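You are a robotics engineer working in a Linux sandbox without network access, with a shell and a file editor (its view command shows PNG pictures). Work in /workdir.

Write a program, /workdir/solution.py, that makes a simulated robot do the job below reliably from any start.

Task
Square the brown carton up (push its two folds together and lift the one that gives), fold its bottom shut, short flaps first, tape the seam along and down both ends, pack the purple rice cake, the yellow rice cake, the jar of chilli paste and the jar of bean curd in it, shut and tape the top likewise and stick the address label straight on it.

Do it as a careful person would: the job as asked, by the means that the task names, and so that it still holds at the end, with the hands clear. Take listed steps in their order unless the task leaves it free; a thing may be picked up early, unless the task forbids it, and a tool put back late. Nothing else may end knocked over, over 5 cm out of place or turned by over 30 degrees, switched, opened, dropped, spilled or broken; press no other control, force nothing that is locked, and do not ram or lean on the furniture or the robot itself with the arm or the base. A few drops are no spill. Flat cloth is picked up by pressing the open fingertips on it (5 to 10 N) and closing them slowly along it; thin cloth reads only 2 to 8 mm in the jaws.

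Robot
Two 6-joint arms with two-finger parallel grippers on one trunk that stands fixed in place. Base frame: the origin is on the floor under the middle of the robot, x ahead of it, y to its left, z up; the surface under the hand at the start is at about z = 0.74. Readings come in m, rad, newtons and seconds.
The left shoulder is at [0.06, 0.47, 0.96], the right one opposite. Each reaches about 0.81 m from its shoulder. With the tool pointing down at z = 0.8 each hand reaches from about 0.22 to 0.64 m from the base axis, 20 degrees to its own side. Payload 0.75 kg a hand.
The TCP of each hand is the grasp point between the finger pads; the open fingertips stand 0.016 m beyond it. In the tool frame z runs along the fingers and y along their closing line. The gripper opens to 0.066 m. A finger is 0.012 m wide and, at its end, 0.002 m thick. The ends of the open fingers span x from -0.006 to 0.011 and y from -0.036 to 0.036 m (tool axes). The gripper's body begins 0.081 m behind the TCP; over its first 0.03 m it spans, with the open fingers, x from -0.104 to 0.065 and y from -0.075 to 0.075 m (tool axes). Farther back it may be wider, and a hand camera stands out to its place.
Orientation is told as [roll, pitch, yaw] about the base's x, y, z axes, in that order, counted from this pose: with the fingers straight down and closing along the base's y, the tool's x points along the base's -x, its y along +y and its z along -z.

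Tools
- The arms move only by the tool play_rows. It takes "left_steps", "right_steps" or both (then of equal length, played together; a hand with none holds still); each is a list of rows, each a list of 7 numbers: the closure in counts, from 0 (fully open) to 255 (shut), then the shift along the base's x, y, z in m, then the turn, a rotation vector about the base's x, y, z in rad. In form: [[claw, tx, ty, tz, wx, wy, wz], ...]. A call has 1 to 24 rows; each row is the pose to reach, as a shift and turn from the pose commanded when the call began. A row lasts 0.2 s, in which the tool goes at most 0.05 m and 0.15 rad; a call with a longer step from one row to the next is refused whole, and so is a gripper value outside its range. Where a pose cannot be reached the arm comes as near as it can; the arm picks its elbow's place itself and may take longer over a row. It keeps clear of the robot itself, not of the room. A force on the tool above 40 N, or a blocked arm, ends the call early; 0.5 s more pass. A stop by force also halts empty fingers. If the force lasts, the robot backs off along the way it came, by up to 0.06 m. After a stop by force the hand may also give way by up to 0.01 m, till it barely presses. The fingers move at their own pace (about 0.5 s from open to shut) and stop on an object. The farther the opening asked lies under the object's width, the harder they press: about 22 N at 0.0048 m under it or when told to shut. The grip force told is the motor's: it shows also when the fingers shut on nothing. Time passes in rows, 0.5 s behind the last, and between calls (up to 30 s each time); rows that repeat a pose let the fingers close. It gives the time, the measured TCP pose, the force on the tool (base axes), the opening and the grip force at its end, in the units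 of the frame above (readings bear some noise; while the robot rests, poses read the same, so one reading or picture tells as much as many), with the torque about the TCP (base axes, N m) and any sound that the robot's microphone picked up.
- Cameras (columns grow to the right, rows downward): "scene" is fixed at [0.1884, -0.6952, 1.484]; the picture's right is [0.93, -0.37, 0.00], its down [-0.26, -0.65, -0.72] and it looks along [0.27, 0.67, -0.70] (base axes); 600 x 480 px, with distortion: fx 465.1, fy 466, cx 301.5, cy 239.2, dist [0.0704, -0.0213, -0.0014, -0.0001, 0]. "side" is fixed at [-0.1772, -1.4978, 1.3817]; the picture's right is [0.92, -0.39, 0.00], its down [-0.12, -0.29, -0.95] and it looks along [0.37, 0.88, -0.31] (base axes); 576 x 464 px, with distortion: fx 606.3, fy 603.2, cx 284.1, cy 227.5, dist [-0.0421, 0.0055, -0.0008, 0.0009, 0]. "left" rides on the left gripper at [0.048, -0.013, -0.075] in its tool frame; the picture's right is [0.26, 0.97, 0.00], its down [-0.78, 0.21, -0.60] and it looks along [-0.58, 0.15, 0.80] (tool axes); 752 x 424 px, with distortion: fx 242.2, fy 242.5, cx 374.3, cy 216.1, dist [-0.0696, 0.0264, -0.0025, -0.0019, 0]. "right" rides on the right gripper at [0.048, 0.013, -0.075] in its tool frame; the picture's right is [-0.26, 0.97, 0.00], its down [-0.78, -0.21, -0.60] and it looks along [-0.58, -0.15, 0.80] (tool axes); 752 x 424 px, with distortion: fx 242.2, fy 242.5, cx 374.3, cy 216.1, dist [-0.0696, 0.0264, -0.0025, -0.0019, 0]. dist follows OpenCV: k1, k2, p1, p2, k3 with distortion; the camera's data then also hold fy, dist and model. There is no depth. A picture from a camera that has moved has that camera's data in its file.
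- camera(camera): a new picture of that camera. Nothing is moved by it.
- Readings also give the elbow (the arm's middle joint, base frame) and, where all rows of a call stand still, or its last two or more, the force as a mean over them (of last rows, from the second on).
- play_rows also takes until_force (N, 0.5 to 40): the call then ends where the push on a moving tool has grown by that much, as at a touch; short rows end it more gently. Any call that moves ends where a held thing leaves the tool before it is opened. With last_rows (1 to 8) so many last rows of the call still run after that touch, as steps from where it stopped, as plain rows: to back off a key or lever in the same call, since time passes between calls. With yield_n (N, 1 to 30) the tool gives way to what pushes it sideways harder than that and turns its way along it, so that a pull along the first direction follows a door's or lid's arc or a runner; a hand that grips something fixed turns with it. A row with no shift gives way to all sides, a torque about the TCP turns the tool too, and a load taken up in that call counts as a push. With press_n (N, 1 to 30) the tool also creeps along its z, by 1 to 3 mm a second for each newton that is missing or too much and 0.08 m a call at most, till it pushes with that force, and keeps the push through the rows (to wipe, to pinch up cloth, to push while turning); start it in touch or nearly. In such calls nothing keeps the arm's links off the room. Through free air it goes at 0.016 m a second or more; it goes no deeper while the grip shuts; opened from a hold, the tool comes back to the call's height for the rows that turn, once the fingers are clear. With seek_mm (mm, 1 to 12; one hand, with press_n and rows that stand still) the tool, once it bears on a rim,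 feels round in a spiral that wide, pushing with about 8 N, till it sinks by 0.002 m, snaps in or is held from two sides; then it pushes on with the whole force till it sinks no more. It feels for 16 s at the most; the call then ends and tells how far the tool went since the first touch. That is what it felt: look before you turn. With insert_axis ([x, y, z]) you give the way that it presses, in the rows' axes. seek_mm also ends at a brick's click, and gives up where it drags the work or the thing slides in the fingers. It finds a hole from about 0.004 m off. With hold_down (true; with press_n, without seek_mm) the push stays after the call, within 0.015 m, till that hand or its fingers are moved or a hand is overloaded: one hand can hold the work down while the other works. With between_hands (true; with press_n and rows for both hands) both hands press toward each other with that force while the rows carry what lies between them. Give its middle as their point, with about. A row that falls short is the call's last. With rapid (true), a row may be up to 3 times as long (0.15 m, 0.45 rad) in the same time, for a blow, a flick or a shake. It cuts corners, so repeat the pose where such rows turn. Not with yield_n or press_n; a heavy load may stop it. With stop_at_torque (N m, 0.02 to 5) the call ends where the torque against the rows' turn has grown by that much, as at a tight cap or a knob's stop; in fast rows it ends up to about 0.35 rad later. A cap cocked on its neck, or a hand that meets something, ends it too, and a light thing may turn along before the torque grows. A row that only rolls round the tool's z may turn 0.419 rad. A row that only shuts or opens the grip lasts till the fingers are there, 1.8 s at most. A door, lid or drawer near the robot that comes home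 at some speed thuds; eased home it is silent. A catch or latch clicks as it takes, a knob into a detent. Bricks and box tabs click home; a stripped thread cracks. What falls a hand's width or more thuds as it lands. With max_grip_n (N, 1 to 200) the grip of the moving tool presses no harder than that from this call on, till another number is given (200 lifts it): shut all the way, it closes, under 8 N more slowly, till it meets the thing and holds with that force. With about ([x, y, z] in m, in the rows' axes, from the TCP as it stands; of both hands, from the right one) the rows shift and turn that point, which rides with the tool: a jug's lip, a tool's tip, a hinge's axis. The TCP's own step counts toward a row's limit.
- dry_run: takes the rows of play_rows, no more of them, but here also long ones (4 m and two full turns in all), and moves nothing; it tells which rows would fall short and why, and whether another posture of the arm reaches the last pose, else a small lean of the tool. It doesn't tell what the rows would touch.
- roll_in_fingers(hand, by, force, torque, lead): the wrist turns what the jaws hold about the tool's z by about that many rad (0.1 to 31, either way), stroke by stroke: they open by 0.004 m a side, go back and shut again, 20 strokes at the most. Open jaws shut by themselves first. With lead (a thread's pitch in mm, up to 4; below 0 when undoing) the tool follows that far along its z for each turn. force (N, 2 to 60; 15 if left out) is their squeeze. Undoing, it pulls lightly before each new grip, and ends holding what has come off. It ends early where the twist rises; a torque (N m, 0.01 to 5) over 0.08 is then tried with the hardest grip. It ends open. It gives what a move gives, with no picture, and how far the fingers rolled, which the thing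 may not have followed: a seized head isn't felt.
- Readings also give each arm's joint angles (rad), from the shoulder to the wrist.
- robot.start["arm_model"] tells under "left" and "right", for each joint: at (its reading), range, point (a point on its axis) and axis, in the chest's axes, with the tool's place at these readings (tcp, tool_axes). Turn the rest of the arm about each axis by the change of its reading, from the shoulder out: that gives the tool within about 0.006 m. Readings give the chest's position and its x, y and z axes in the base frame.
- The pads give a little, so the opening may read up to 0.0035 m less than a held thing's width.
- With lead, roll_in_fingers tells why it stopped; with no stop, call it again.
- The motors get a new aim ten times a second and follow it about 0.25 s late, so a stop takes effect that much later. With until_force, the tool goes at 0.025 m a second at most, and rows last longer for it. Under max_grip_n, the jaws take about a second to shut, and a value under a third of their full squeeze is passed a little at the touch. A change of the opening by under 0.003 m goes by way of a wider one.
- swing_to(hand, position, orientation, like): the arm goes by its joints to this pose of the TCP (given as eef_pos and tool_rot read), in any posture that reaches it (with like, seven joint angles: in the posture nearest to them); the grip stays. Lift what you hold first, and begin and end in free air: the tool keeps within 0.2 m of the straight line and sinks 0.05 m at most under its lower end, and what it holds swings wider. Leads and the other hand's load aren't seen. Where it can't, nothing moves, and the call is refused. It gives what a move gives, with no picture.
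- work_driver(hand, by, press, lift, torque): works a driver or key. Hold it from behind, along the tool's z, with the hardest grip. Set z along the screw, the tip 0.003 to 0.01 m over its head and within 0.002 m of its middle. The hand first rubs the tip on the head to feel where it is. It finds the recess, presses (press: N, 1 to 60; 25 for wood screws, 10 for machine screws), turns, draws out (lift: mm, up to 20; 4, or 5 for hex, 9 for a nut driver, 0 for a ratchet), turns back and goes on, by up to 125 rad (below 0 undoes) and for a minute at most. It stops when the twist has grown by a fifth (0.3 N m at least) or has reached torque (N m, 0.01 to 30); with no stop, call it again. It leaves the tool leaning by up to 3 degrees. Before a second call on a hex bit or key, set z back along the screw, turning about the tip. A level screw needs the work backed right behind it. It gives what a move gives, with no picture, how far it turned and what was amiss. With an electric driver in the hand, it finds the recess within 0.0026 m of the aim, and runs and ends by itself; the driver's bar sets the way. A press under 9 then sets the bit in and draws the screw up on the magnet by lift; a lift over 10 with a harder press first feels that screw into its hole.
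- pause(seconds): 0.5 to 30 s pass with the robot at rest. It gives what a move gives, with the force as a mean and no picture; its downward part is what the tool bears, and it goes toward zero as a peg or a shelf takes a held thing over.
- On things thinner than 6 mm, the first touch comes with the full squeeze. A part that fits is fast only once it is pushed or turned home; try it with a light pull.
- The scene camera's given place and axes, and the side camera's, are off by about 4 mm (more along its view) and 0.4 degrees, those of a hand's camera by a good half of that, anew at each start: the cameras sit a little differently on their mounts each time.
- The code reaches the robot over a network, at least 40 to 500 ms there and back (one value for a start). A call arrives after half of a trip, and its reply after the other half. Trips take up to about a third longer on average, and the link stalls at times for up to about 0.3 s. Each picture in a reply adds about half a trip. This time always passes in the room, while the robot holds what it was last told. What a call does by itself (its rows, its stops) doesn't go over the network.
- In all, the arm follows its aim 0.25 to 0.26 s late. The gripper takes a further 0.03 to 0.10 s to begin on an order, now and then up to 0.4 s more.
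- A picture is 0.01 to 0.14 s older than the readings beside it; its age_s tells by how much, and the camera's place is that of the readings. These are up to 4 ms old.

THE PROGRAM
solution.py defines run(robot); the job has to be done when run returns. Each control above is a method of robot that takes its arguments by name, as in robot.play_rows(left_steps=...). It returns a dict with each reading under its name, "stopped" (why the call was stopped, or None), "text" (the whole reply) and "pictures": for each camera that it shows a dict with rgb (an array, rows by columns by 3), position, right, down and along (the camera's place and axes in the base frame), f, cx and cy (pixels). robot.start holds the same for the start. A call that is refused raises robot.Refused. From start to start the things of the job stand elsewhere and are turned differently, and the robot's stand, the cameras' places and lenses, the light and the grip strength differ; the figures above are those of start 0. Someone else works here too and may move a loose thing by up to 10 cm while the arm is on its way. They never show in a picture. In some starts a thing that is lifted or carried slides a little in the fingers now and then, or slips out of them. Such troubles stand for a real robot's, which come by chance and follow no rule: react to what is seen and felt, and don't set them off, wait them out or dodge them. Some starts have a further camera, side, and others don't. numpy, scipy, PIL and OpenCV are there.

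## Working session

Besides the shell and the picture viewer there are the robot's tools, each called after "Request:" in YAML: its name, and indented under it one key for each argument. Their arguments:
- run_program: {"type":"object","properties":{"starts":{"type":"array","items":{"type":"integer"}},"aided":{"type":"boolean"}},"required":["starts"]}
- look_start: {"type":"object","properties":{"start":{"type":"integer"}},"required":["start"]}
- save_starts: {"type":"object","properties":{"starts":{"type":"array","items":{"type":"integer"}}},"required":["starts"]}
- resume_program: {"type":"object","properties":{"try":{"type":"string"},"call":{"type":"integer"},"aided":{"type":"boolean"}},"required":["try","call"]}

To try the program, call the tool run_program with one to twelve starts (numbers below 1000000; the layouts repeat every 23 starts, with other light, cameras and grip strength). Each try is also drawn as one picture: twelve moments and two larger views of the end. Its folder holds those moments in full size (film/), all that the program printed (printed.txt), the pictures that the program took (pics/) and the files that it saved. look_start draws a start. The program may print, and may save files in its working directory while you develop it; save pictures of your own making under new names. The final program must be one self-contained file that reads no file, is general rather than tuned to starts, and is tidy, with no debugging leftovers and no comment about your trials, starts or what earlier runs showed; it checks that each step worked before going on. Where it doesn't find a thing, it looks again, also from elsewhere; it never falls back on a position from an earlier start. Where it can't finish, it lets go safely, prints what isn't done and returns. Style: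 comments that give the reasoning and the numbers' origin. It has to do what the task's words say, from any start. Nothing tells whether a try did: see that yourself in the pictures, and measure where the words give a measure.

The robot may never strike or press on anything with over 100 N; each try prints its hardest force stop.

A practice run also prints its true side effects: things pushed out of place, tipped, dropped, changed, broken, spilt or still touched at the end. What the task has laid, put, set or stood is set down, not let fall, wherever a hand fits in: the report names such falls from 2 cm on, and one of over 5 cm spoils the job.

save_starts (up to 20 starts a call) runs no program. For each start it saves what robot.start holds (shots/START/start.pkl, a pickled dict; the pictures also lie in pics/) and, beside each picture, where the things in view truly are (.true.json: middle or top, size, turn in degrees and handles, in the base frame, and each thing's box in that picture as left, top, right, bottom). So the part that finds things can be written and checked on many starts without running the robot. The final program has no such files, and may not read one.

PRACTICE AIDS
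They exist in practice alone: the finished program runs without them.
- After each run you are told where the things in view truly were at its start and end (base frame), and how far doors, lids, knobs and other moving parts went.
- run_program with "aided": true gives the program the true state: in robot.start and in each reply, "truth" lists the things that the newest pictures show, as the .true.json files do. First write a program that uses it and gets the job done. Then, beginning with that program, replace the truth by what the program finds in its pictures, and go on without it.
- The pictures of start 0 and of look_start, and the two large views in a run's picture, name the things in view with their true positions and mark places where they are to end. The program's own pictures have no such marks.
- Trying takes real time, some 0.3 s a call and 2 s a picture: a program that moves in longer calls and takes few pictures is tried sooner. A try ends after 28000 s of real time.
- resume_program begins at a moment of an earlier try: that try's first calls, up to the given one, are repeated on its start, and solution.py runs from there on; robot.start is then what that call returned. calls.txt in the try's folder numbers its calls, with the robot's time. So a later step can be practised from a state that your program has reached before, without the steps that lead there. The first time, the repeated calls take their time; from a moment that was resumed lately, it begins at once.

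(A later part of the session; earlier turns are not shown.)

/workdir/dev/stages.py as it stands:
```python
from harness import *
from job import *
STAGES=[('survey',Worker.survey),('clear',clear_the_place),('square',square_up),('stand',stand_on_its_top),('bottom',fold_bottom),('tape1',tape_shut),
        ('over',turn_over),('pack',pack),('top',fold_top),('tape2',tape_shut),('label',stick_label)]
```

```bash
cd /workdir; cat src/tape.py; cat src/label.py
```

```text
from pack import *

# ---------------------------------------------------------------- taping

# The fingers take the gun's handle here, leaning toward the roller; once lifted it droops between the
# pads until the handle's end rests against the hand.
GRIP_ON_GUN, PICK_LEANS, HELD_LEAN = vec(-0.05, HANDLE[1], 0), (34, 42), 54


def way_up_from(w, place):
    """Way points from the grasp on the lying gun upward, 0.02 m apart.

    The hand leans further as it rises, which keeps its wrist bent and the drooping gun level.
    The forearm cannot quite make half a turn, so the hand may have to stand a little askew."""
    first = np.interp(place.centre[0], [0.43, 0.52], PICK_LEANS)
    for askew in (0, 3, -3, 6, -6, 9, -9, 12, -12, 15, -15):
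        ways = [Way(place.at(GRIP_ON_GUN[0] + 4 * up ** 2, GRIP_ON_GUN[1], GUN_HEIGHT + up),
                    turn(Z, askew) @ place.axes @ frame(lean(X, first + 200 * up), X)) for up in np.arange(6) * 0.02]
        try:
            if np.abs(np.diff([w.right.posture(way, 0.13) for way in ways], axis=0)).max() < 0.5:
                return ways
        except Failed:
            continue
    raise Failed("the gun lies out of reach")


def hanging(w):
    """The gun with its nose down in front of the shoulder: on the way through here it never lies on its back."""
    return {w.right: Way(*w.right.fk(np.radians([5, 15, 65, 35, 75, -35]))[:2])}


def take_gun(w):
    gun, right = w.gun, w.right
    for _ in range(6):
        planned = gun.place
        ways = way_up_from(w, planned)
        w.travel({right: ways[4].moved(gap=0.06)})
        if not w.find(gun, [w.view("right", right)], 0.15, right):
            w.find_again(gun, right)
        if not gun.place.near(planned, 0.015, 6):
            continue
        w.go({right: way_up_from(w, gun.place)[2].moved(Z * 0.01)}, within=0.002)
        if not w.find(gun, [w.view("right", right)], 0.03, right):
            continue
        ways = way_up_from(w, gun.place)
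        w.go({right: ways[2]}, within=0.002)
        if w.move({right: ways[1]}, step=0.01) and right.behind()[2] > -0.008 and w.move({right: ways[0]}, step=0.01):
            w.move({right: ways[0].moved(gap=0.0)}, hold=4, max_grip_n=10)
            if 0.017 < right.width < 0.027:
                # It goes back to where it was first taken from, as this hand's readings tell that.
                w.plan.gun = w.plan.gun or gun.place
                in_hand = frame(lean(X, HELD_LEAN), X)
                points = np.vstack([part[::5] for part in GUN[1:]])
                right.carry(gun, 4.5, (vec(0.035, -0.01, 0) - GRIP_ON_GUN) @ in_hand, (points - GRIP_ON_GUN) @ in_hand)
                w.room.drop(gun.name)
                w.go({right: ways[1:]}, step=0.015)
                w.grip(right, 0.0, max_grip_n=200)
                w.travel(hanging(w), pace=0.7)
                return
            w.grip(right, 0.06)
        w.go({right: ways[2:]})
    raise Failed("the gun could not be gripped")


def put_gun_back(w):
    """Its drooping nose meets the table first, which turns it level again."""
    right, ways = w.right, way_up_from(w, w.plan.gun)
    w.travel(hanging(w), pace=0.7)
    w.travel({right: ways[-1]}, pace=0.7)
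    w.move({right: ways[::-1]}, step=0.01)
    right.empty()
    w.grip(right, 0.06)
    w.note(w.gun, w.plan.gun)
    w.go({right: ways[1:5]})


class Stroke:
    """The gun's way along the seam toward the robot, told as that of its roller.

    x counts from the carton's middle along the stroke, z from its top; `lean` is how far the handle leads."""

    def __init__(self, carton):
        self.carton = carton
        self.in_hand = frame(lean(X, HELD_LEAN), X)
        self.roller = (ROLLER - GRIP_ON_GUN) @ self.in_hand

    def way(self, x, z, lean, push=0.0, down=0.0):
        c, s = cos_sin(lean)
        u = self.carton.place.u
        nose, blade = u * s - Z * c, Z * s + u * c
        R, force = np.column_stack([nose, blade, np.cross(nose, blade)]) @ self.in_hand, -u * push - Z * down
        # The pads give, so the gun turns back under the push, by a radian for 18 N m.
        axle = self.in_hand[2]
        give = axle * (np.cross(self.roller, -force @ R) @ axle) / 18
        return Way(self.carton.at(-x, 0, z), R, rot(give) @ self.roller, force)

    def align(self, w, rolling=False):
        """Measure where the roller truly is against the carton; returns by how much it was off.

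        While it rolls on the top, its height is known."""
        right, behind = w.right, (GREEN, LIGHT, CREAM)
        roller, axes, seam = right.point(right.goal.point), right.R @ self.in_hand.T, self.carton.place.axes
        if rolling:
            roller[2] = self.carton.at(z=ROLLER_RADIUS + 0.001)[2]

        def gun(*error):
            return [roller + seam @ error[:3] + (points - ROLLER) @ (rot(error[3:]) @ axes).T for points in GUN[:4]]

        error = np.zeros(6)
        views = w.align_on_carton(w.look(w.left), gun(*error), behind)
        box = carton_shape(self.carton.place, self.carton.rim + BOARD / 2)
        for _ in range(2):
            fit = Fit(gun, np.zeros(6), (0.015, 0.02, 0.002 if rolling else 0.015) + (0.06,) * 3,
                      outlines_of(views, gun(*error), (RED, ORANGE), box, behind=behind, slack=0.04), aligned=True)
            error = fit.values
        if fit.support < 40:
            raise Failed("the gun does not show")
        error = error[:3] * (1, 1, not rolling)
        self.roller = self.roller + seam @ error @ right.R
        return np.linalg.norm(error * (0.5, 1, 1))


def gap_between_flaps(view, carton):
    """How far to the side the gap between the raised long flaps lies; 0 if it does not show.

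    Their cut edges show the corrugation, so they are two lines of high contrast some 0.035 m apart."""
    contrast = cv2.GaussianBlur(np.hypot(*np.gradient(view.light)), (0, 0), 1.5)
    u, v = np.meshgrid(np.linspace(-0.115, 0.03, 40), np.arange(-60, 61) * 0.001)
    best = (0.05, 0.0)
    for slant in np.linspace(-0.09, 0.09, 13):
        points = np.stack([u, v + slant * (u + 0.08), 0 * u + FLAP * cos_sin(np.mean(carton.long))[0]], axis=-1)
        lines = np.median(view.sample(contrast, carton.at() + points @ carton.place.axes.T), axis=1)
        for width in range(24, 50):
            pairs = np.minimum(lines[:-width], lines[width:])
            best = max(best, (pairs.max(), v[pairs.argmax(), 0] + width * 0.0005))
    return best[1]


def draw_tape(w):
    """One strip up the far wall, along the seam and down the near wall, while the left hand holds the carton.

    The tape sticks where the roller bears with some 4 N; the joints' friction takes a part of each push."""
    carton, (left, right) = w.carton, w.arms
    stroke = Stroke(carton)
    way, u, v = stroke.way, carton.place.u, carton.place.v
    wall, top = LENGTH / 2 + BOARD / 2 + ROLLER_RADIUS, ROLLER_RADIUS + 0.002

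    def on_both_flaps(aside, height):
        return Way(carton.at(-0.08, aside, height + 0.003), frame(lean(u, 42), -Z), HEEL, gap=FULL_OPENING)

    def behind_the_gun(aside, height):
        return Way(carton.at(0.02, aside, height + 0.003), frame(lean(unit(u * 0.6 - v), 38), Z), TOE, gap=FULL_OPENING)

    def holding(brace=0.0):
        """The left hand's push, with a part against that of the roller."""
        return u * brace - Z * 13

    def hold(way):
        """The last step goes down, so that the joints' friction adds to the push."""
        w.bear({left: way.moved(push=-Z * 9)}, 0.025)
        w.move({left: left.goal.moved(-Z * 0.002, push=holding())})

    def lay_far_wall():
        """The gun leans far back, so that its plate clears the rim even where it gives in the fingers."""
        w.go({right: [way(-wall - 0.028, -0.01, -10), way(-wall - 0.022, -0.048, -24)]}, within=0.003)
        w.move({left: left.goal.moved(push=holding(4))})
        far = w.bear({right: way(-wall, -0.048, -24, 8)}, 0.045)[right] - wall
        for z in (-0.036, -0.025, -0.014, -0.003):
            w.move({right: way(far, z, -23, 8)}, step=0.006)
        w.move({right: way(far, 0.018, -20, 6)}, step=0.007)
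        w.move({right: way(far, 0.04, -10), left: left.goal.moved(push=holding())}, step=0.01)

    def lay_top():
        """The gun stays upright over its roller, so that the push does not twist it in the fingers.

        The roller goes out to both edges from within, where it cannot catch on the rim."""
        for _ in range(3):
            w.go({right: way(-0.085, 0.035, 12)})
            level = top - w.bear({right: way(-0.085, top, 12, 0, 11)}, 0.03)[right]
            if stroke.align(w, rolling=True) < 0.008:
                break
        w.move({right: [way(-0.128, level, 12, 0, 11), way(-0.128, level + 0.015, 12), way(-0.095, level + 0.01, 12)]}, step=0.008)
        w.move({right: [way(-0.095, level, 12, 0, 11), way(-0.065, level, 14, 1, 11)]}, step=0.008)
        w.go({left: [on_both_flaps(0, 0.03), on_both_flaps(0.15, 0.05)]})
        w.move({right: way(0.075, level, 18, 1, 11)}, step=0.01)
        w.travel({left: behind_the_gun(0.105, 0.05)})
        w.go({left: behind_the_gun(0.055, 0.02)})
        hold(behind_the_gun(0.055, 0))
        w.move({right: [way(0.124, level, 20, 1, 11), way(0.115, level + 0.018, 22)]}, step=0.008)

    def lay_near_wall():
        """The handle leads as far as the arms' plate allows, so that the roll clears the rim; tipping the
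        gun back onto its blade cuts the tape. The left fingers hold in line with the push.

        Under the push the roller lies up to 0.025 m lower than it reads, so it first rolls up until it is surely past the rim."""
        steep = next((angle for angle in (64, 61, 58, 55) if w.room.room_for(right, [way(wall, -0.05, angle).moved(gap=0.022)], ["carton"]) > 0), 52)
        w.go({right: way(0.085, top + 0.025, steep)})
        rim = -w.bear({right: way(0.085, top, steep, 0, 6)}, 0.035)[right]
        w.move({right: [way(x, rim + z, steep) for x, z in ((0.085, top + 0.012), (wall + 0.022, top + 0.006), (wall + 0.022, -0.015))]}, step=0.012)
        w.go({left: [behind_the_gun(0.055, 0.02), behind_the_gun(0, 0.02)]})
        hold(behind_the_gun(0, 0))
        w.move({left: left.goal.moved(push=holding(-3))})
        near = wall - w.bear({right: way(wall, rim - 0.015, steep, -7)}, 0.045)[right]
        w.move({right: [way(near, rim + 0.02, steep, -7), way(near + 0.015, rim + 0.025, steep), way(near + 0.015, rim - 0.015, steep)]}, step=0.007)
        w.move({right: [way(near, rim + z, steep, -8) for z in (-0.015, -0.05)]}, step=0.006)
        w.move({right: way(near, rim - 0.048, 31, -7)}, step=0.01)
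        w.move({right: [way(near + 0.015, rim - 0.045, 30), way(near + 0.025, 0.05, 30)]}, step=0.01)

    # A finger has to land on each flap; the carton then centres itself under them.
    w.travel({left: on_both_flaps(0, 0.09)})
    aside = gap_between_flaps(w.view("left", left), carton) if max(carton.long) < 70 else 0.0
    w.go({left: on_both_flaps(aside, 0.062)}, within=0.002)
    w.move({left: on_both_flaps(aside, 0.03).moved(push=-Z * 5)}, step=0.01)
    hold(on_both_flaps(aside, 0))
    w.expect(long=(90, 90))
    w.travel({right: way(-wall - 0.03, 0.035, 8)}, pace=0.7)
    for _ in range(3):
        w.go({right: way(-wall - 0.03, 0.035, 8)}, within=0.003)
        if stroke.align(w) < 0.012:
            break
    lay_far_wall()
    lay_top()
    lay_near_wall()
    w.go({right: way(0.1, 0.1, 25).moved(-v * 0.15), left: behind_the_gun(0.055, 0.08)})


def bare_spots(w):
    """The places (u, z) on the seam and down both ends where the pictures show card instead of tape."""
    carton = w.carton
    u, v = carton.place.u, carton.place.v
    views = w.stand_back(carton.at())
    w.see_carton(views, long=(52,))
    if min(carton.long) < 70:
        raise Failed("the tape does not hold the flaps down")
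    w.travel({w.left: w.gaze(w.left, carton.at(-LENGTH / 2), u - v * 0.6, 25, 0.17),
              w.right: w.gaze(w.right, carton.at(LENGTH / 2), v - u * 0.75, 30, 0.16)})
    views += w.look(*w.arms)[1:]
    views = [Fit(carton.shape, carton.values, (0.001, 0.001) + (0.3,) * 5,
                 outlines_of([view], carton.shape(*carton.values), (BROWN, ORANGE), gun_shape(w.gun.place))).corrected(view)
             for view in views]
    spots = [(x, BOARD / 2, Z) for x in np.arange(-0.11, 0.111, 0.02)]
    spots += [(end * (LENGTH + BOARD) / 2, z, u * end) for end in (-1, 1) for z in (-0.012, -0.03, -0.046)]
    bare = []
    for x, z, normal in spots:
        # Tape is redder and less blue than the card on either side of it, where it does not glare.
        points, votes = vec(*[carton.at(x, y, z) for y in (-0.055, -0.045, 0.045, 0.055, -0.012, -0.007, 0.007, 0.012)]), 0.0
        for view in views:
            toward = view.position - points[-1]
            card = view.sample(view.shows(BROWN, ORANGE), points, False)
            if unit(toward) @ normal > 0.25 and card[:4].sum() >= 2 and card[4:].sum() >= 3:
                warmth = view.sample(view.shade, points) @ vec(1, -1)
                more = np.median(warmth[4:][card[4:]]) - np.median(warmth[:4][card[:4]])
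                votes += (1.5 if more > 0.15 else -1 if abs(more) < 0.07 else 0) * (unit(toward) @ normal) / np.linalg.norm(toward)
        if votes < 0:
            bare.append((x, z))
    return bare


def tape_shut(w):
    w.see_carton(long=(52, 90))
    take_gun(w)
    draw_tape(w)
    put_gun_back(w)
    if bare_spots(w):
        raise Failed("the tape leaves a part of the seam bare")
from tape import *

# ---------------------------------------------------------------- the label


def pinching(along, pitch=30):
    """The left fingers one above the other, pointing along the label and so many degrees down."""
    return frame(lean(along, 90 - pitch), -np.cross(Z, along))


def take_label(w):
    """Pinch the end that overhangs the feeder and peel the label up."""
    left, feeder = w.left, w.feeder
    for _ in range(4):
        planned = feeder.place
        w.travel({left: w.gaze(left, planned.at(z=FEEDER[2]), planned.u, 15, 0.13)})
        if not w.find(feeder, [w.view("left", left)], 0.05, left):
            w.find_again(feeder, left)
        elif feeder.place.near(planned, 0.035, 20):
            break
    u = feeder.place.u
    pinch = Way(feeder.place.at(0.004 - LABEL[0] / 2, 0, FEEDER[2] + 0.009), pinching(u), gap=0.03)
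    w.travel({left: pinch.moved(Z * 0.06 - u * 0.03, gap=0.03)})
    w.go({left: pinch.moved(-u * 0.026)}, within=0.002)
    w.go({left: pinch}, within=0.002)
    w.grip(left, 0.0)
    w.move({left: [pinch.moved(Z * up - u * back) for up, back in ((0.02, 0.005), (0.05, 0.02), (0.16, 0.04))]}, step=0.009)


def see_label(w, shape, spread, views):
    """Fit the label against the shut carton; None if it does not show."""
    values = np.zeros(len(spread))
    views = w.align_on_carton(views, shape(*values))
    for _ in range(2):
        fit = Fit(shape, 0 * values, spread, outlines_of(views, shape(*values), (LIGHT,), (), True, (BROWN, ORANGE, GREEN), 0.02), aligned=True)
        values = fit.values
    return values if fit.support > 40 and fit.agreement > 0.6 else None


def stick_label(w):
    """Lay the hanging label along the middle of the left long flap, far end first, and press it on."""
    carton, (left, right) = w.carton, w.arms
    take_label(w)
    u, v, aside = carton.place.u, carton.place.v, 0.04
    twist, shift = np.eye(3), 0.0

    def holding(x, z, gap=None):
        """Higher up the hand is flatter, which keeps its last joint within range."""
        return Way(carton.at(x, aside + shift, z + 0.001), twist @ pinching(carton.place.u, np.interp(z, [0.04, 0.09], [30, 21])), gap=gap)

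    def hanging(du, dv, dz, yaw, roll, *droops):
        """The label bends at its thirds; beyond the fingers it droops from their 21 degrees to about 46."""
        axes = carton.place.axes @ turn(Z, yaw) @ turn(X, roll)
        spine = np.cumsum([np.zeros(3)] + [lean(X, 90 - pitch) * LABEL[0] / 3 for pitch in vec(21, 40, 46) + (0, *droops)], axis=0)
        return [carton.at(du - 0.027, aside + dv, dz + 0.0925) + np.vstack([spine + Y * side * LABEL[1] / 2 for side in (-1, 1)]) @ axes.T]

    def lying(du, dv, yaw):
        return [carton.place.moved(du, aside + dv, yaw).box(LABEL, z=carton.rim + BOARD / 2)]

    def pressing(x, z, force=0.0, y=0.0):
        return Way(carton.at(x, aside + y, z + 0.001), frame(lean(v, 15), -v), HEEL, -Z * force, 0.03)

    def press(x):
        w.go({right: [pressing(x, 0.03), pressing(x, 0.01)]})
        w.move({right: pressing(x, 0, 8)}, step=0.005, hold=2)

    w.travel({left: holding(-0.023, 0.11)}, pace=0.6)
    w.go({left: holding(-0.023, 0.09)}, within=0.002)
    seen = False
    for toward in (0.8, 0.5, 0.8):
        w.travel({right: w.gaze(right, carton.at(0.01, 0.02, 0.03), v - u * toward, 20, 0.13)})
        error = see_label(w, hanging, (0.008, 0.01, 0.008, 6, 4, 8, 8), w.look(right))
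        if error is not None:
            seen, shift, twist = True, shift - error[1], turn(u, -error[4]) @ turn(Z, -error[3]) @ twist
            w.go({left: holding(-0.023, 0.09)}, within=0.002)
            if abs(error[1]) < 0.003 and abs(error[3]) < 2:
                break
    if not seen:
        raise Failed("the label is not in the fingers")
    w.travel({right: pressing(0.04, 0.09, y=-0.04)})
    w.go({left: [holding(x, z) for x, z in ((-0.025, 0.069), (-0.033, 0.056), (-0.042, 0.04), (-0.048, 0.018))]}, step=0.006)
    press(0.035)
    w.grip(left, 0.015)
    w.move({left: holding(-0.085, 0.025)}, step=0.006)
    w.go({left: holding(-0.12, 0.09)})
    for x in (0, -0.03):
        w.go({right: right.goal.moved(Z * 0.02, push=Z * 0)})
        press(x)
    w.go({right: [pressing(-0.03, 0.03), pressing(-0.03, 0.09, y=-0.03)]})
    laid = see_label(w, lying, (0.02, 0.01, 8), w.stand_back(carton.at()))
    w.rest(left, right)
    if laid is None:
        raise Failed("the label does not show on the carton")
```

Request:
run_program:
  starts: [1,6,12,14]
  aided: true

```text
start 1: the program ran to its end; ended at 326 s after 217 calls; force stops 0; side effects: pc carton front bottom is still touched; picture: runs/077_start1/film.png
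truly, at the start (base frame, m): brown carton middle [0.49, -0.014, 0.742], turned -104.0 degrees; purple rice cake middle [0.335, 0.185, 0.758], turned -87.0 degrees; brown carton inside top [0.442, -0.001, 0.828], turned -104.0 degrees; yellow rice cake middle [0.326, 0.344, 0.758], turned 178.0 degrees; jar of chilli paste middle [0.465, 0.172, 0.769], turned -90.0 degrees; jar of bean curd middle [0.539, 0.163, 0.769], turned -117.0 degrees; address label middle [0.515, 0.285, 0.815], turned -90.0 degrees; brown carton back bottom flap middle [0.352, -0.154, 0.752], turned to 0.0 degrees (shut 90.0, open 0.0); brown carton front bottom flap middle [0.394, 0.011, 0.742], turned to 0.0 degrees (shut 90.0, open 0.0); brown carton right bottom flap middle [0.347, -0.189, 0.745], turned to -0.0 degrees (shut 90.0, open 0.0); brown carton left bottom flap middle [0.406, 0.044, 0.749], turned to 0.0 degrees (shut 90.0, open 0.0); brown carton back wall middle [0.447, -0.178, 0.752], turned to 178.0 degrees (shut 90.0, open 0.0); brown carton right wall middle [0.439, -0.213, 0.745], turned to 2.0 degrees (shut 90.0, open 0.0); brown carton left wall middle [0.498, 0.02, 0.749], turned to 2.0 degrees (shut 90.0, open 0.0); label feeder middle [0.541, 0.285, 0.777], turned -90.0 degrees; brown carton back top flap middle [0.543, -0.203, 0.752], turned to 0.0 degrees (shut 90.0, open 0.0)
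truly, at the end (base frame, m): brown carton middle [0.291, -0.044, 0.881], turned -98.0 degrees; purple rice cake middle [0.444, 0.442, 0.758], turned -95.0 degrees; brown carton inside top [0.377, -0.057, 0.931], turned -98.0 degrees; yellow rice cake middle [0.326, 0.344, 0.758], turned 178.0 degrees; jar of chilli paste middle [0.586, 0.44, 0.769], turned -129.0 degrees; jar of bean curd middle [0.302, 0.486, 0.769], turned -22.0 degrees; address label middle [0.515, 0.285, 0.815], turned -90.0 degrees; brown carton back bottom flap middle [0.459, -0.083, 0.98], turned to 1.1 degrees (shut 90.0, open 0.0); brown carton front bottom flap middle [0.294, -0.045, 0.98], turned to 4.1 degrees (shut 90.0, open 0.0); brown carton right bottom flap middle [0.358, -0.184, 0.976], turned to 0.5 degrees (shut 90.0, open 0.0); brown carton back wall middle [0.46, -0.083, 0.881], turned to 95.0 degrees (shut 90.0, open 0.0); brown carton left bottom flap middle [0.393, 0.056, 0.976], turned to 1.1 degrees (shut 90.0, open 0.0); brown carton right wall middle [0.358, -0.184, 0.881], turned to 85.0 degrees (shut 90.0, open 0.0); brown carton left wall middle [0.393, 0.057, 0.881], turned to 85.0 degrees (shut 90.0, open 0.0); brown carton back top flap middle [0.46, -0.083, 0.783], turned to 0.6 degrees (shut 90.0, open 0.0); brown carton front top flap middle [0.292, -0.044, 0.783], turned to 1.2 degrees (shut 90.0, open 0.0)
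truly, parts that move: brown carton back bottom flap turns from 90 (shut) to 0 (open) degrees: 0 at the start, 0 to 2 on the way, 1.1 at the end; brown carton front bottom flap turns from 90 (shut) to 0 (open) degrees: 0 at the start, -4.9 to 4.1 on the way, 4.1 at the end; brown carton right bottom flap turns from 90 (shut) to 0 (open) degrees: -0 at the start, -1.6 to 1.4 on the way, 0.5 at the end; brown carton left bottom flap turns from 90 (shut) to 0 (open) degrees: 0 at the start, -3.9 to 1.1 on the way, 1.1 at the end; brown carton back wall turns from 90 (shut) to 0 (open) degrees: 178 at the start, 45 to 178 on the way, 95 at the end; brown carton right wall turns from 90 (shut) to 0 (open) degrees: 2 at the start, 2 to 135 on the way, 85 at the end; brown carton left wall turns from 90 (shut) to 0 (open) degrees: 2 at the start, 2 to 135 on the way, 85 at the end; brown carton back top flap turns from 90 (shut) to 0 (open) degrees: 0 at the start, 0 to 0.6 on the way, 0.6 at the end
survey@7   19 find purple rice cake [0.33 0.18 6.64] err -9,-8,4 147/0.99
  46 ! set_aside:149 stopped in row 1 (left hand): the held thing left the tool; the commanded pose is now the measured one
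  46 (set_aside:149) the left hand lost what it held
  46 FAILED in clear  goods:171 goods:159 goods:149
clear@58 square@144  244 carton [ 0.487 -0.061] [-79.   4.   3. -15.  -3.] 217/0.72 true u2 v21 yaw0 tilt90 bbf=1 bw=95 fbf=-1 ftf=1 lbf=1 ltf=0 lw=85 rbf=0 rw=85
stand@158  264 carton [ 0.397 -0.086] [-95.   3. -14.  -9. -13.] 252/0.73 true u-23 v0 yaw-3 tilt90 bbf=1 bw=95 fbf=-1 ftf=1 lbf=1 lw=85 rbf=0 rtf=-0 rw=85
 272 (spread_long_flaps:97) the left hand is held up on its way
 272 FAILED in bottom  fold:131 fold:97
 306 (spread_long_flaps:97) the left hand is held up on its way
 306 FAILED in bottom  fold:131 fold:97
 325 (spread_long_flaps:97) the left hand is held up on its way
 325 FAILED in bottom  fold:131 fold:97

start 6: the program ran to its end; ended at 822 s after 479 calls; force stops 0; side effects: none; picture: runs/077_start6/film.png
truly, at the start (base frame, m): brown carton middle [0.483, -0.109, 0.742], turned -92.0 degrees; purple rice cake middle [0.363, 0.109, 0.758], turned -75.0 degrees; brown carton inside top [0.433, -0.107, 0.828], turned -92.0 degrees; yellow rice cake middle [0.479, 0.168, 0.758], turned 5.0 degrees; jar of chilli paste middle [0.44, 0.31, 0.769], turned -55.0 degrees; jar of bean curd middle [0.641, 0.131, 0.769], turned 177.0 degrees; address label middle [0.574, 0.273, 0.815], turned -105.0 degrees; brown carton left bottom flap middle [0.389, -0.07, 0.749], turned to 0.0 degrees (shut 90.0, open 0.0); brown carton front bottom flap middle [0.384, -0.105, 0.742], turned to 0.0 degrees (shut 90.0, open 0.0); brown carton left wall middle [0.484, -0.074, 0.749], turned to 2.0 degrees (shut 90.0, open 0.0); brown carton back bottom flap middle [0.378, -0.275, 0.752], turned to 0.0 degrees (shut 90.0, open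 0.0); brown carton left top flap middle [0.579, -0.077, 0.749], turned to 0.0 degrees (shut 90.0, open 0.0); brown carton back wall middle [0.477, -0.278, 0.752], turned to 178.0 degrees (shut 90.0, open 0.0); brown carton front top flap middle [0.582, -0.112, 0.742], turned to 0.0 degrees (shut 90.0, open 0.0); brown carton right bottom flap middle [0.381, -0.31, 0.745], turned to -0.0 degrees (shut 90.0, open 0.0); brown carton right wall middle [0.476, -0.314, 0.745], turned to 2.0 degrees (shut 90.0, open 0.0)
truly, at the end (base frame, m): brown carton middle [0.332, -0.142, 0.881], turned -35.0 degrees; purple rice cake middle [0.319, 0.301, 0.758], turned 180.0 degrees; brown carton inside top [0.381, -0.071, 0.931], turned -35.0 degrees; yellow rice cake middle [0.423, 0.439, 0.758], turned 62.0 degrees; jar of chilli paste middle [0.44, 0.31, 0.769], turned -55.0 degrees; jar of bean curd middle [0.641, 0.131, 0.769], turned 177.0 degrees; address label middle [0.574, 0.273, 0.815], turned -105.0 degrees; brown carton left bottom flap middle [0.318, -0.029, 0.931], turned to 92.7 degrees (shut 90.0, open 0.0); brown carton front bottom flap middle [0.356, -0.107, 0.937], turned to 90.3 degrees (shut 90.0, open 0.0); brown carton back bottom flap middle [0.411, -0.039, 0.937], turned to 90.3 degrees (shut 90.0, open 0.0); brown carton left wall middle [0.283, -0.003, 0.881], turned to 87.7 degrees (shut 90.0, open 0.0); brown carton right bottom flap middle [0.449, -0.116, 0.932], turned to 91.5 degrees (shut 90.0, open 0.0); brown carton back wall middle [0.436, -0.003, 0.881], turned to 92.3 degrees (shut 90.0, open 0.0); brown carton right wall middle [0.484, -0.142, 0.881], turned to 87.7 degrees (shut 90.0, open 0.0); brown carton left top flap middle [0.283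, -0.003, 0.787], turned to 0.0 degrees (shut 90.0, open 0.0); brown carton front top flap middle [0.332, -0.142, 0.783], turned to 0.7 degrees (shut 90.0, open 0.0)
truly, parts that move: brown carton left bottom flap turns from 90 (shut) to 0 (open) degrees: 0 at the start, -4.9 to 154.6 on the way, 92.7 at the end; brown carton front bottom flap turns from 90 (shut) to 0 (open) degrees: 0 at the start, -37.1 to 90.4 on the way, 90.3 at the end; brown carton left wall turns from 90 (shut) to 0 (open) degrees: 2 at the start, 2 to 135 on the way, 87.7 at the end; brown carton back bottom flap turns from 90 (shut) to 0 (open) degrees: 0 at the start, -3.4 to 90.3 on the way, 90.3 at the end; brown carton left top flap turns from 90 (shut) to 0 (open) degrees: 0 at the start, 0 to 0 on the way, 0 at the end; brown carton back wall turns from 90 (shut) to 0 (open) degrees: 178 at the start, 45 to 178 on the way, 92.3 at the end; brown carton front top flap turns from 90 (shut) to 0 (open) degrees: 0 at the start, -3.2 to 1.5 on the way, 0.7 at the end; brown carton right bottom flap turns from 90 (shut) to 0 (open) degrees: -0 at the start, -4.5 to 152.5 on the way, 91.5 at the end
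survey@7 clear@29  152 carton [ 0.443 -0.139] [-92.  92.] 269/0.75 true u0 v1 yaw1 tilt0 bbf=0 btf=-0 bw=87 lbf=0 ltf=0 lw=93 rbf=0 rtf=-0 rw=93
square@94 stand@109 bottom@192  353 find tape gun [ 0.52 -0.48 12.32] err 3,12,4 91/0.78
 359 find tape gun [ 0.52 -0.48 12.74] err 2,14,5 125/0.92
 498 (bare_spots:234) the tape does not hold the flaps down
 498 FAILED in tape1  tape:264 tape:234
 517 find tape gun [ 0.53 -0.49 11.08] err 9,9,5 104/0.86
 520 find tape gun [ 0.53 -0.48 12.51] err 2,12,7 109/0.87
 655 (bare_spots:234) the tape does not hold the flaps down
 655 FAILED in tape1  tape:264 tape:234
 679 find tape gun [ 0.53 -0.49 13.79] err 1,14,6 101/0.87
 819 (bare_spots:234) the tape does not hold the flaps down
 819 FAILED in tape1  tape:264 tape:234

start 12: the program ran to its end; ended at 260 s after 173 calls; force stops 0; side effects: none; picture: runs/077_start12/film.png
truly, at the start (base frame, m): brown carton middle [0.268, -0.081, 0.742], turned -84.0 degrees; purple rice cake middle [0.284, 0.106, 0.758], turned -84.0 degrees; brown carton inside top [0.219, -0.086, 0.828], turned -84.0 degrees; yellow rice cake middle [0.315, 0.249, 0.758], turned 160.0 degrees; jar of chilli paste middle [0.469, 0.104, 0.769], turned -98.0 degrees; jar of bean curd middle [0.545, -0.028, 0.769], turned -179.0 degrees; address label middle [0.549, 0.219, 0.815], turned -93.0 degrees; brown carton left top flap middle [0.359, -0.037, 0.749], turned to 0.0 degrees (shut 90.0, open 0.0); brown carton front top flap middle [0.367, -0.071, 0.742], turned to 0.0 degrees (shut 90.0, open 0.0); brown carton left wall middle [0.265, -0.046, 0.749], turned to 2.0 degrees (shut 90.0, open 0.0); brown carton back top flap middle [0.383, -0.24, 0.752], turned to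 0.0 degrees (shut 90.0, open 0.0); brown carton left bottom flap middle [0.17, -0.056, 0.749], turned to 0.0 degrees (shut 90.0, open 0.0); brown carton back wall middle [0.285, -0.25, 0.752], turned to 178.0 degrees (shut 90.0, open 0.0); brown carton front bottom flap middle [0.17, -0.091, 0.742], turned to 0.0 degrees (shut 90.0, open 0.0); brown carton right top flap middle [0.383, -0.276, 0.745], turned to -0.0 degrees (shut 90.0, open 0.0); brown carton right wall middle [0.289, -0.285, 0.745], turned to 2.0 degrees (shut 90.0, open 0.0)
truly, at the end (base frame, m): brown carton middle [0.352, -0.046, 0.881], turned -72.0 degrees; purple rice cake middle [0.503, 0.377, 0.758], turned 61.0 degrees; brown carton inside top [0.434, -0.019, 0.931], turned -72.0 degrees; yellow rice cake middle [0.315, 0.249, 0.758], turned 160.0 degrees; jar of chilli paste middle [0.403, 0.313, 0.769], turned -127.0 degrees; jar of bean curd middle [0.409, 0.22, 0.769], turned -139.0 degrees; address label middle [0.549, 0.219, 0.815], turned -93.0 degrees; brown carton front bottom flap middle [0.329, -0.053, 0.973], turned to -33.8 degrees (shut 90.0, open 0.0); brown carton left bottom flap middle [0.4, 0.086, 0.976], turned to -0.9 degrees (shut 90.0, open 0.0); brown carton right bottom flap middle [0.475, -0.146, 0.976], turned to 0.6 degrees (shut 90.0, open 0.0); brown carton back bottom flap middle [0.524, -0.015, 0.98], turned to -1.3 degrees (shut 90.0, open 0.0); brown carton left wall middle [0.4, 0.086, 0.881], turned to 81.7 degrees (shut 90.0, open 0.0); brown carton right wall middle [0.475, -0.146, 0.881], turned to 81.7 degrees (shut 90.0, open 0.0); brown carton back wall middle [0.523, -0.015, 0.881], turned to 98.3 degrees (shut 90.0, open 0.0); brown carton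 left top flap middle [0.4, 0.086, 0.787], turned to 0.0 degrees (shut 90.0, open 0.0); brown carton front top flap middle [0.352, -0.046, 0.783], turned to -0.3 degrees (shut 90.0, open 0.0)
truly, parts that move: brown carton left top flap turns from 90 (shut) to 0 (open) degrees: 0 at the start, 0 to 0.1 on the way, 0 at the end; brown carton front top flap turns from 90 (shut) to 0 (open) degrees: 0 at the start, -0.3 to 1 on the way, -0.3 at the end; brown carton left wall turns from 90 (shut) to 0 (open) degrees: 2 at the start, 2 to 135 on the way, 81.7 at the end; brown carton back top flap turns from 90 (shut) to 0 (open) degrees: 0 at the start, 0 to 1.5 on the way, 1.5 at the end; brown carton left bottom flap turns from 90 (shut) to 0 (open) degrees: 0 at the start, -0.9 to 2.7 on the way, -0.9 at the end; brown carton back wall turns from 90 (shut) to 0 (open) degrees: 178 at the start, 45 to 178 on the way, 98.3 at the end; brown carton front bottom flap turns from 90 (shut) to 0 (open) degrees: 0 at the start, -33.8 to 1.6 on the way, -33.8 at the end; brown carton right top flap turns from 90 (shut) to 0 (open) degrees: -0 at the start, -0 to 0.2 on the way, 0.2 at the end
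survey@7 clear@44 square@116 stand@131  215 (spread_long_flaps:97) the left hand is held up on its way
 215 FAILED in bottom  fold:131 fold:97
 246 (fit_carton:242) the carton does not look as it should
 246 carton fit FAILED [  0.39   -0.077 -94.965  -4.735  -3.886 -25.    -25.   ] {'name': 'brown carton', 'centre': [0.352, -0.046, 0.881], 'size': [0.24, 0.111, 0.004], 'yaw': -72.0, 'tilt': 90, 'foot_top_z': [0.826, 0.937]} bbf=-1 bw=98 fbf=-34 ftf=-0 lbf=-1 ltf=0 lw=82 rbf=1 rw=82
 246 FAILED in bottom  fold:131 fold:101 eyes:271 eyes:242
 256 (fit_carton:242) the carton does not look as it should
 256 carton fit FAILED [  0.39   -0.077 -94.965  -4.735  -3.886 -25.    -25.   ] {'name': 'brown carton', 'centre': [0.352, -0.046, 0.881], 'size': [0.24, 0.111, 0.004], 'yaw': -72.0, 'tilt': 90, 'foot_top_z': [0.826, 0.937]} bbf=-1 bw=98 fbf=-34 ftf=-0 lbf=-1 ltf=0 lw=82 rbf=1 rw=82
 256 FAILED in bottom  fold:127 eyes:271 eyes:242

start 14: the program ran to its end; ended at 94 s after 82 calls; force stops 0; side effects: none; picture: runs/077_start14/film.png
truly, at the start (base frame, m): brown carton middle [0.369, -0.099, 0.742], turned -96.0 degrees; purple rice cake middle [0.296, 0.112, 0.758], turned 103.0 degrees; brown carton inside top [0.319, -0.094, 0.828], turned -96.0 degrees; yellow rice cake middle [0.406, 0.332, 0.758], turned 145.0 degrees; jar of chilli paste middle [0.331, 0.205, 0.769], turned -95.0 degrees; jar of bean curd middle [0.616, 0.048, 0.769], turned 50.0 degrees; address label middle [0.56, 0.173, 0.815], turned -64.0 degrees; brown carton left wall middle [0.372, -0.064, 0.749], turned to 2.0 degrees (shut 90.0, open 0.0); brown carton left top flap middle [0.467, -0.074, 0.749], turned to 0.0 degrees (shut 90.0, open 0.0); brown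 carton front top flap middle [0.467, -0.109, 0.742], turned to 0.0 degrees (shut 90.0, open 0.0); brown carton left bottom flap middle [0.278, -0.055, 0.749], turned to 0.0 degrees (shut 90.0, open 0.0); brown carton front bottom flap middle [0.27, -0.089, 0.742], turned to 0.0 degrees (shut 90.0, open 0.0); brown carton back wall middle [0.352, -0.268, 0.752], turned to 178.0 degrees (shut 90.0, open 0.0); brown carton back top flap middle [0.45, -0.278, 0.752], turned to 0.0 degrees (shut 90.0, open 0.0); brown carton back bottom flap middle [0.253, -0.258, 0.752], turned to 0.0 degrees (shut 90.0, open 0.0); brown carton right wall middle [0.348, -0.304, 0.745], turned to 2.0 degrees (shut 90.0, open 0.0)
truly, at the end (base frame, m): brown carton middle [0.369, -0.099, 0.742], turned -96.0 degrees; purple rice cake middle [0.542, 0.333, 0.758], turned -4.0 degrees; brown carton inside top [0.319, -0.094, 0.828], turned -96.0 degrees; yellow rice cake middle [0.406, 0.332, 0.758], turned 145.0 degrees; jar of chilli paste middle [0.331, 0.205, 0.769], turned -95.0 degrees; jar of bean curd middle [0.559, 0.06, 0.769], turned 58.0 degrees; address label middle [0.56, 0.173, 0.815], turned -64.0 degrees; label feeder middle [0.584, 0.184, 0.777], turned -64.0 degrees; brown carton left top flap middle [0.467, -0.074, 0.749], turned to 0.0 degrees (shut 90.0, open 0.0); brown carton left wall middle [0.372, -0.064, 0.749], turned to 2.0 degrees (shut 90.0, open 0.0); brown carton front top flap middle [0.467, -0.109, 0.742], turned to 0.0 degrees (shut 90.0, open 0.0); brown carton left bottom flap middle [0.278, -0.055, 0.749], turned to 0.0 degrees (shut 90.0, open 0.0); brown carton front bottom flap middle [0.27, -0.089, 0.742], turned to 0.0 degrees (shut 90.0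, open 0.0); brown carton right wall middle [0.348, -0.304, 0.745], turned to 2.0 degrees (shut 90.0, open 0.0); brown carton back wall middle [0.352, -0.268, 0.752], turned to 178.0 degrees (shut 90.0, open 0.0); brown carton right bottom flap middle [0.254, -0.294, 0.745], turned to -0.0 degrees (shut 90.0, open 0.0)
truly, parts that move: brown carton left wall turns from 90 (shut) to 0 (open) degrees: 2 at the start, 2 to 2 on the way, 2 at the end; brown carton left top flap turns from 90 (shut) to 0 (open) degrees: 0 at the start, 0 to 0 on the way, 0 at the end; brown carton front top flap turns from 90 (shut) to 0 (open) degrees: 0 at the start, 0 to 0 on the way, 0 at the end; brown carton left bottom flap turns from 90 (shut) to 0 (open) degrees: 0 at the start, 0 to 0 on the way, 0 at the end; brown carton front bottom flap turns from 90 (shut) to 0 (open) degrees: 0 at the start, 0 to 0 on the way, 0 at the end; brown carton back wall turns from 90 (shut) to 0 (open) degrees: 178 at the start, 178 to 178 on the way, 178 at the end; brown carton back top flap turns from 90 (shut) to 0 (open) degrees: 0 at the start, 0 to 0 on the way, 0 at the end; brown carton back bottom flap turns from 90 (shut) to 0 (open) degrees: 0 at the start, 0 to 0 on the way, 0 at the end
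survey@7   47 find jar of bean curd NOT FOUND [  0.562   0.059 147.   ]
  59 (pick:124) the jar of bean curd could not be gripped
  59 FAILED in clear  goods:171 goods:159 goods:124
  75 (pick:124) the jar of bean curd could not be gripped
  75 FAILED in clear  goods:171 goods:159 goods:124
  92 (pick:124) the jar of bean curd could not be gripped
  92 FAILED in clear  goods:171 goods:159 goods:124
```

```bash
cd /workdir; cat dev/watch.py; cat dev/tr.sh; dev/tr.sh 077_1 'carton|spread' 230 | head -40
```

```text
"""extra logging against the truth"""
from stages import *
import tape, harness
def watch(stroke=True):
    al=tape.Stroke.align
    def align(s,w,rolling=False):
        r0=s.roller.copy(); here=lambda: w.right.point(w.right.goal.point+s.roller-r0); before=here(); r=al(s,w,rolling); t=true_roller(w)
        loc=lambda p: w.carton.place.local(p)-Z*w.carton.rim
        trace('align'+'R'*rolling,'moved',mm(loc(here())-loc(before)),'left over',t and mm(t[0]-loc(here())),'true',t and (mm(t[0]),t[2])); return r
    gb=tape.gap_between_flaps
    def gap(view,carton):
        r=gb(view,carton); P=true_carton(type('W',(),dict(carton=carton))); trace('gap',mm([r]),'true carton off',P and mm(carton.place.local(P.at(-0.08))-vec(-0.08,0,0))); return r
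    tape.gap_between_flaps=gap
    tape.Stroke.align=align
    ac=Worker.align_on_carton
    def aoc(w,*a,**k):
        F=eyes.Fit; keep=[]
        eyes.Fit=lambda *a,**k: keep.append(F(*a,**k)) or keep[-1]
        try: r=ac(w,*a,**k)
        finally: eyes.Fit=F
        P=true_carton(w); trace('shut fit %d/%.2f'%(keep[0].support,keep[0].agreement),P and mm(w.carton.place.local(P.centre)[:2]),angles()); return r
    Worker.align_on_carton=aoc
    bs=tape.bare_spots
    def bare(w):
        b=bs(w); (log if b else trace)('bare',[mm(x) for x in b]); return b
    tape.bare_spots=bare
    mv=Robot.move
    def watched(w,paths,**k):
        r=mv(w,paths,**k); c=caller()
        if stroke and c.startswith('lay_') and w.right in listed(paths) and w.right.goal.push.any() and k.get('step')!=0.006 or stroke and c.startswith('lay_near') and w.right.goal.push.any():
            w.look(); t=true_roller(w); trace('   true',c,t and (mm(t[0]),t[1].round(),t[2]),'w%.1f'%(w.right.width*1e3),now('brown carton') and (mm(now('brown carton')['centre']),now('brown carton')['tilt']),'')
        return r
    Robot.move=watched
    import label
    sl=label.see_label
    def see(w,shape,spread,views):
        dump('label_views',[(v.rgb,v.position,v.axes) for v in views]) if 0 else None
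        r=sl(w,shape,spread,views); t=now('address label'); P=true_carton(w)
        log('label',None if r is None else (mm(r[:3] if len(r)>3 else r[:2]),(r[3:] if len(r)>3 else r[2:]).round()),'true',t and P and (mm(P.local(vec(*t['centre']))-Z*w.carton.rim),round(wrap(t['yaw']-P.yaw,180)),t['tilt'])); return r
    label.see_label=see
#!/bin/bash
# tr.sh RUN_START pattern
grep -E "$2" /workdir/runs/${1/_/_start}/trace.txt | cut -c1-${3:-200}
   5 find flat carton [   0.47   -0.1  -104.98] err -3,-2,-1 916/0.96
 106 find flat carton [  0.43  -0.08 -99.03] err -3,0,-0 382/0.98
 118 find flat carton [  0.43  -0.08 -99.66]  379/0.99
 131 find flat carton [   0.42   -0.08 -100.06]  382/0.99
 134 find flat carton [   0.43   -0.08 -100.01] err 0,-2,-0 462/0.94
 172 carton [ 0.402 -0.128] [-101.   31.] 306/0.92 true u6 v2 yaw-0 tilt0 bbf=0 btf=0 bw=148 fbf=0 lbf=0 ltf=0 lw=32 rbf=0 rtf=1 rw=32
 216 carton [ 0.392 -0.133] [-98.  91.] 270/0.85 true u0 v4 yaw-0 tilt0 bbf=0 btf=0 bw=88 fbf=0 lbf=0 ltf=0 lw=92 rbf=0 rtf=1 rw=92
 244 carton [ 0.487 -0.061] [-79.   4.   3. -15.  -3.] 217/0.72 true u2 v21 yaw0 tilt90 bbf=1 bw=95 fbf=-1 ftf=1 lbf=1 ltf=0 lw=85 rbf=0 rw=85
 249 carton [ 0.511 -0.086] [-79.   7. -18. -10. -13.] 243/0.82 true u-27 v2 yaw-0 tilt90 bbf=1 bw=95 fbf=-1 ftf=1 lbf=1 ltf=0 lw=85 rbf=0 rw=85
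 264 carton [ 0.397 -0.086] [-95.   3. -14.  -9. -13.] 252/0.73 true u-23 v0 yaw-3 tilt90 bbf=1 bw=95 fbf=-1 ftf=1 lbf=1 lw=85 rbf=0 rtf=-0 rw=85
 271 #175 spread_long_flaps:96 l p328.3,-78.9,1043.5 e-1,1,-2 F1,-1,1 w0 | r p465.1,-91.5,1048.2 e1,0,3 F-2,-4,-1 w0
 272 #176 spread_long_flaps:97 l p334.0,-81.0,1019.4 e4,-1,19 F2,2,12 w0 | r p465.1,-90.8,1001.3 e2,1,1 F0,0,2 w0
 272 (spread_long_flaps:97) the left hand is held up on its way
 284 carton [ 0.387 -0.071] [-101.   -6.  -11.   -8.   -4.] 234/0.81 true u-16 v0 yaw-0 tilt90 bbf=1 bw=95 fbf=0 ftf=1 lbf=1 lw=85 rbf=0 rtf=-0 rw=85
 298 carton [ 0.383 -0.085] [-94. -15. -10.  -8.  -5.] 252/0.76 true u-19 v-1 yaw-1 tilt90 bbf=1 bw=95 fbf=-1 lbf=1 ltf=0 lw=85 rbf=0 rtf=-0 rw=85
 305 #200 spread_long_flaps:96 l p315.6,-78.8,1043.5 e0,1,-2 F1,0,1 w0 | r p451.1,-89.0,1046.9 e1,0,1 F-2,-3,-1 w0
 306 #201 spread_long_flaps:97 l p319.8,-79.9,1019.0 e4,0,19 F0,3,12 w0 | r p450.2,-88.3,1000.1 e0,1,0 F0,0,1 w0
 306 (spread_long_flaps:97) the left hand is held up on its way
 318 carton [ 0.374 -0.072] [-96. -10.  -8.  -6.  -2.] 239/0.78 true u-20 v0 yaw-2 tilt90 bbf=1 bw=96 fbf=0 ftf=1 lbf=1 ltf=0 lw=84 rbf=0 rw=84
 324 #213 spread_long_flaps:96 l p307.6,-63.1,1041.9 e0,1,-4 F2,-4,1 w0 | r p442.7,-78.6,1047.1 e2,0,2 F-3,-3,-2 w0
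 325 #214 spread_long_flaps:97 l p312.2,-65.7,1021.6 e5,-1,21 F1,2,14 w0 | r p442.6,-79.1,1001.3 e2,0,1 F0,0,1 w0
 325 (spread_long_flaps:97) the left hand is held up on its way
```

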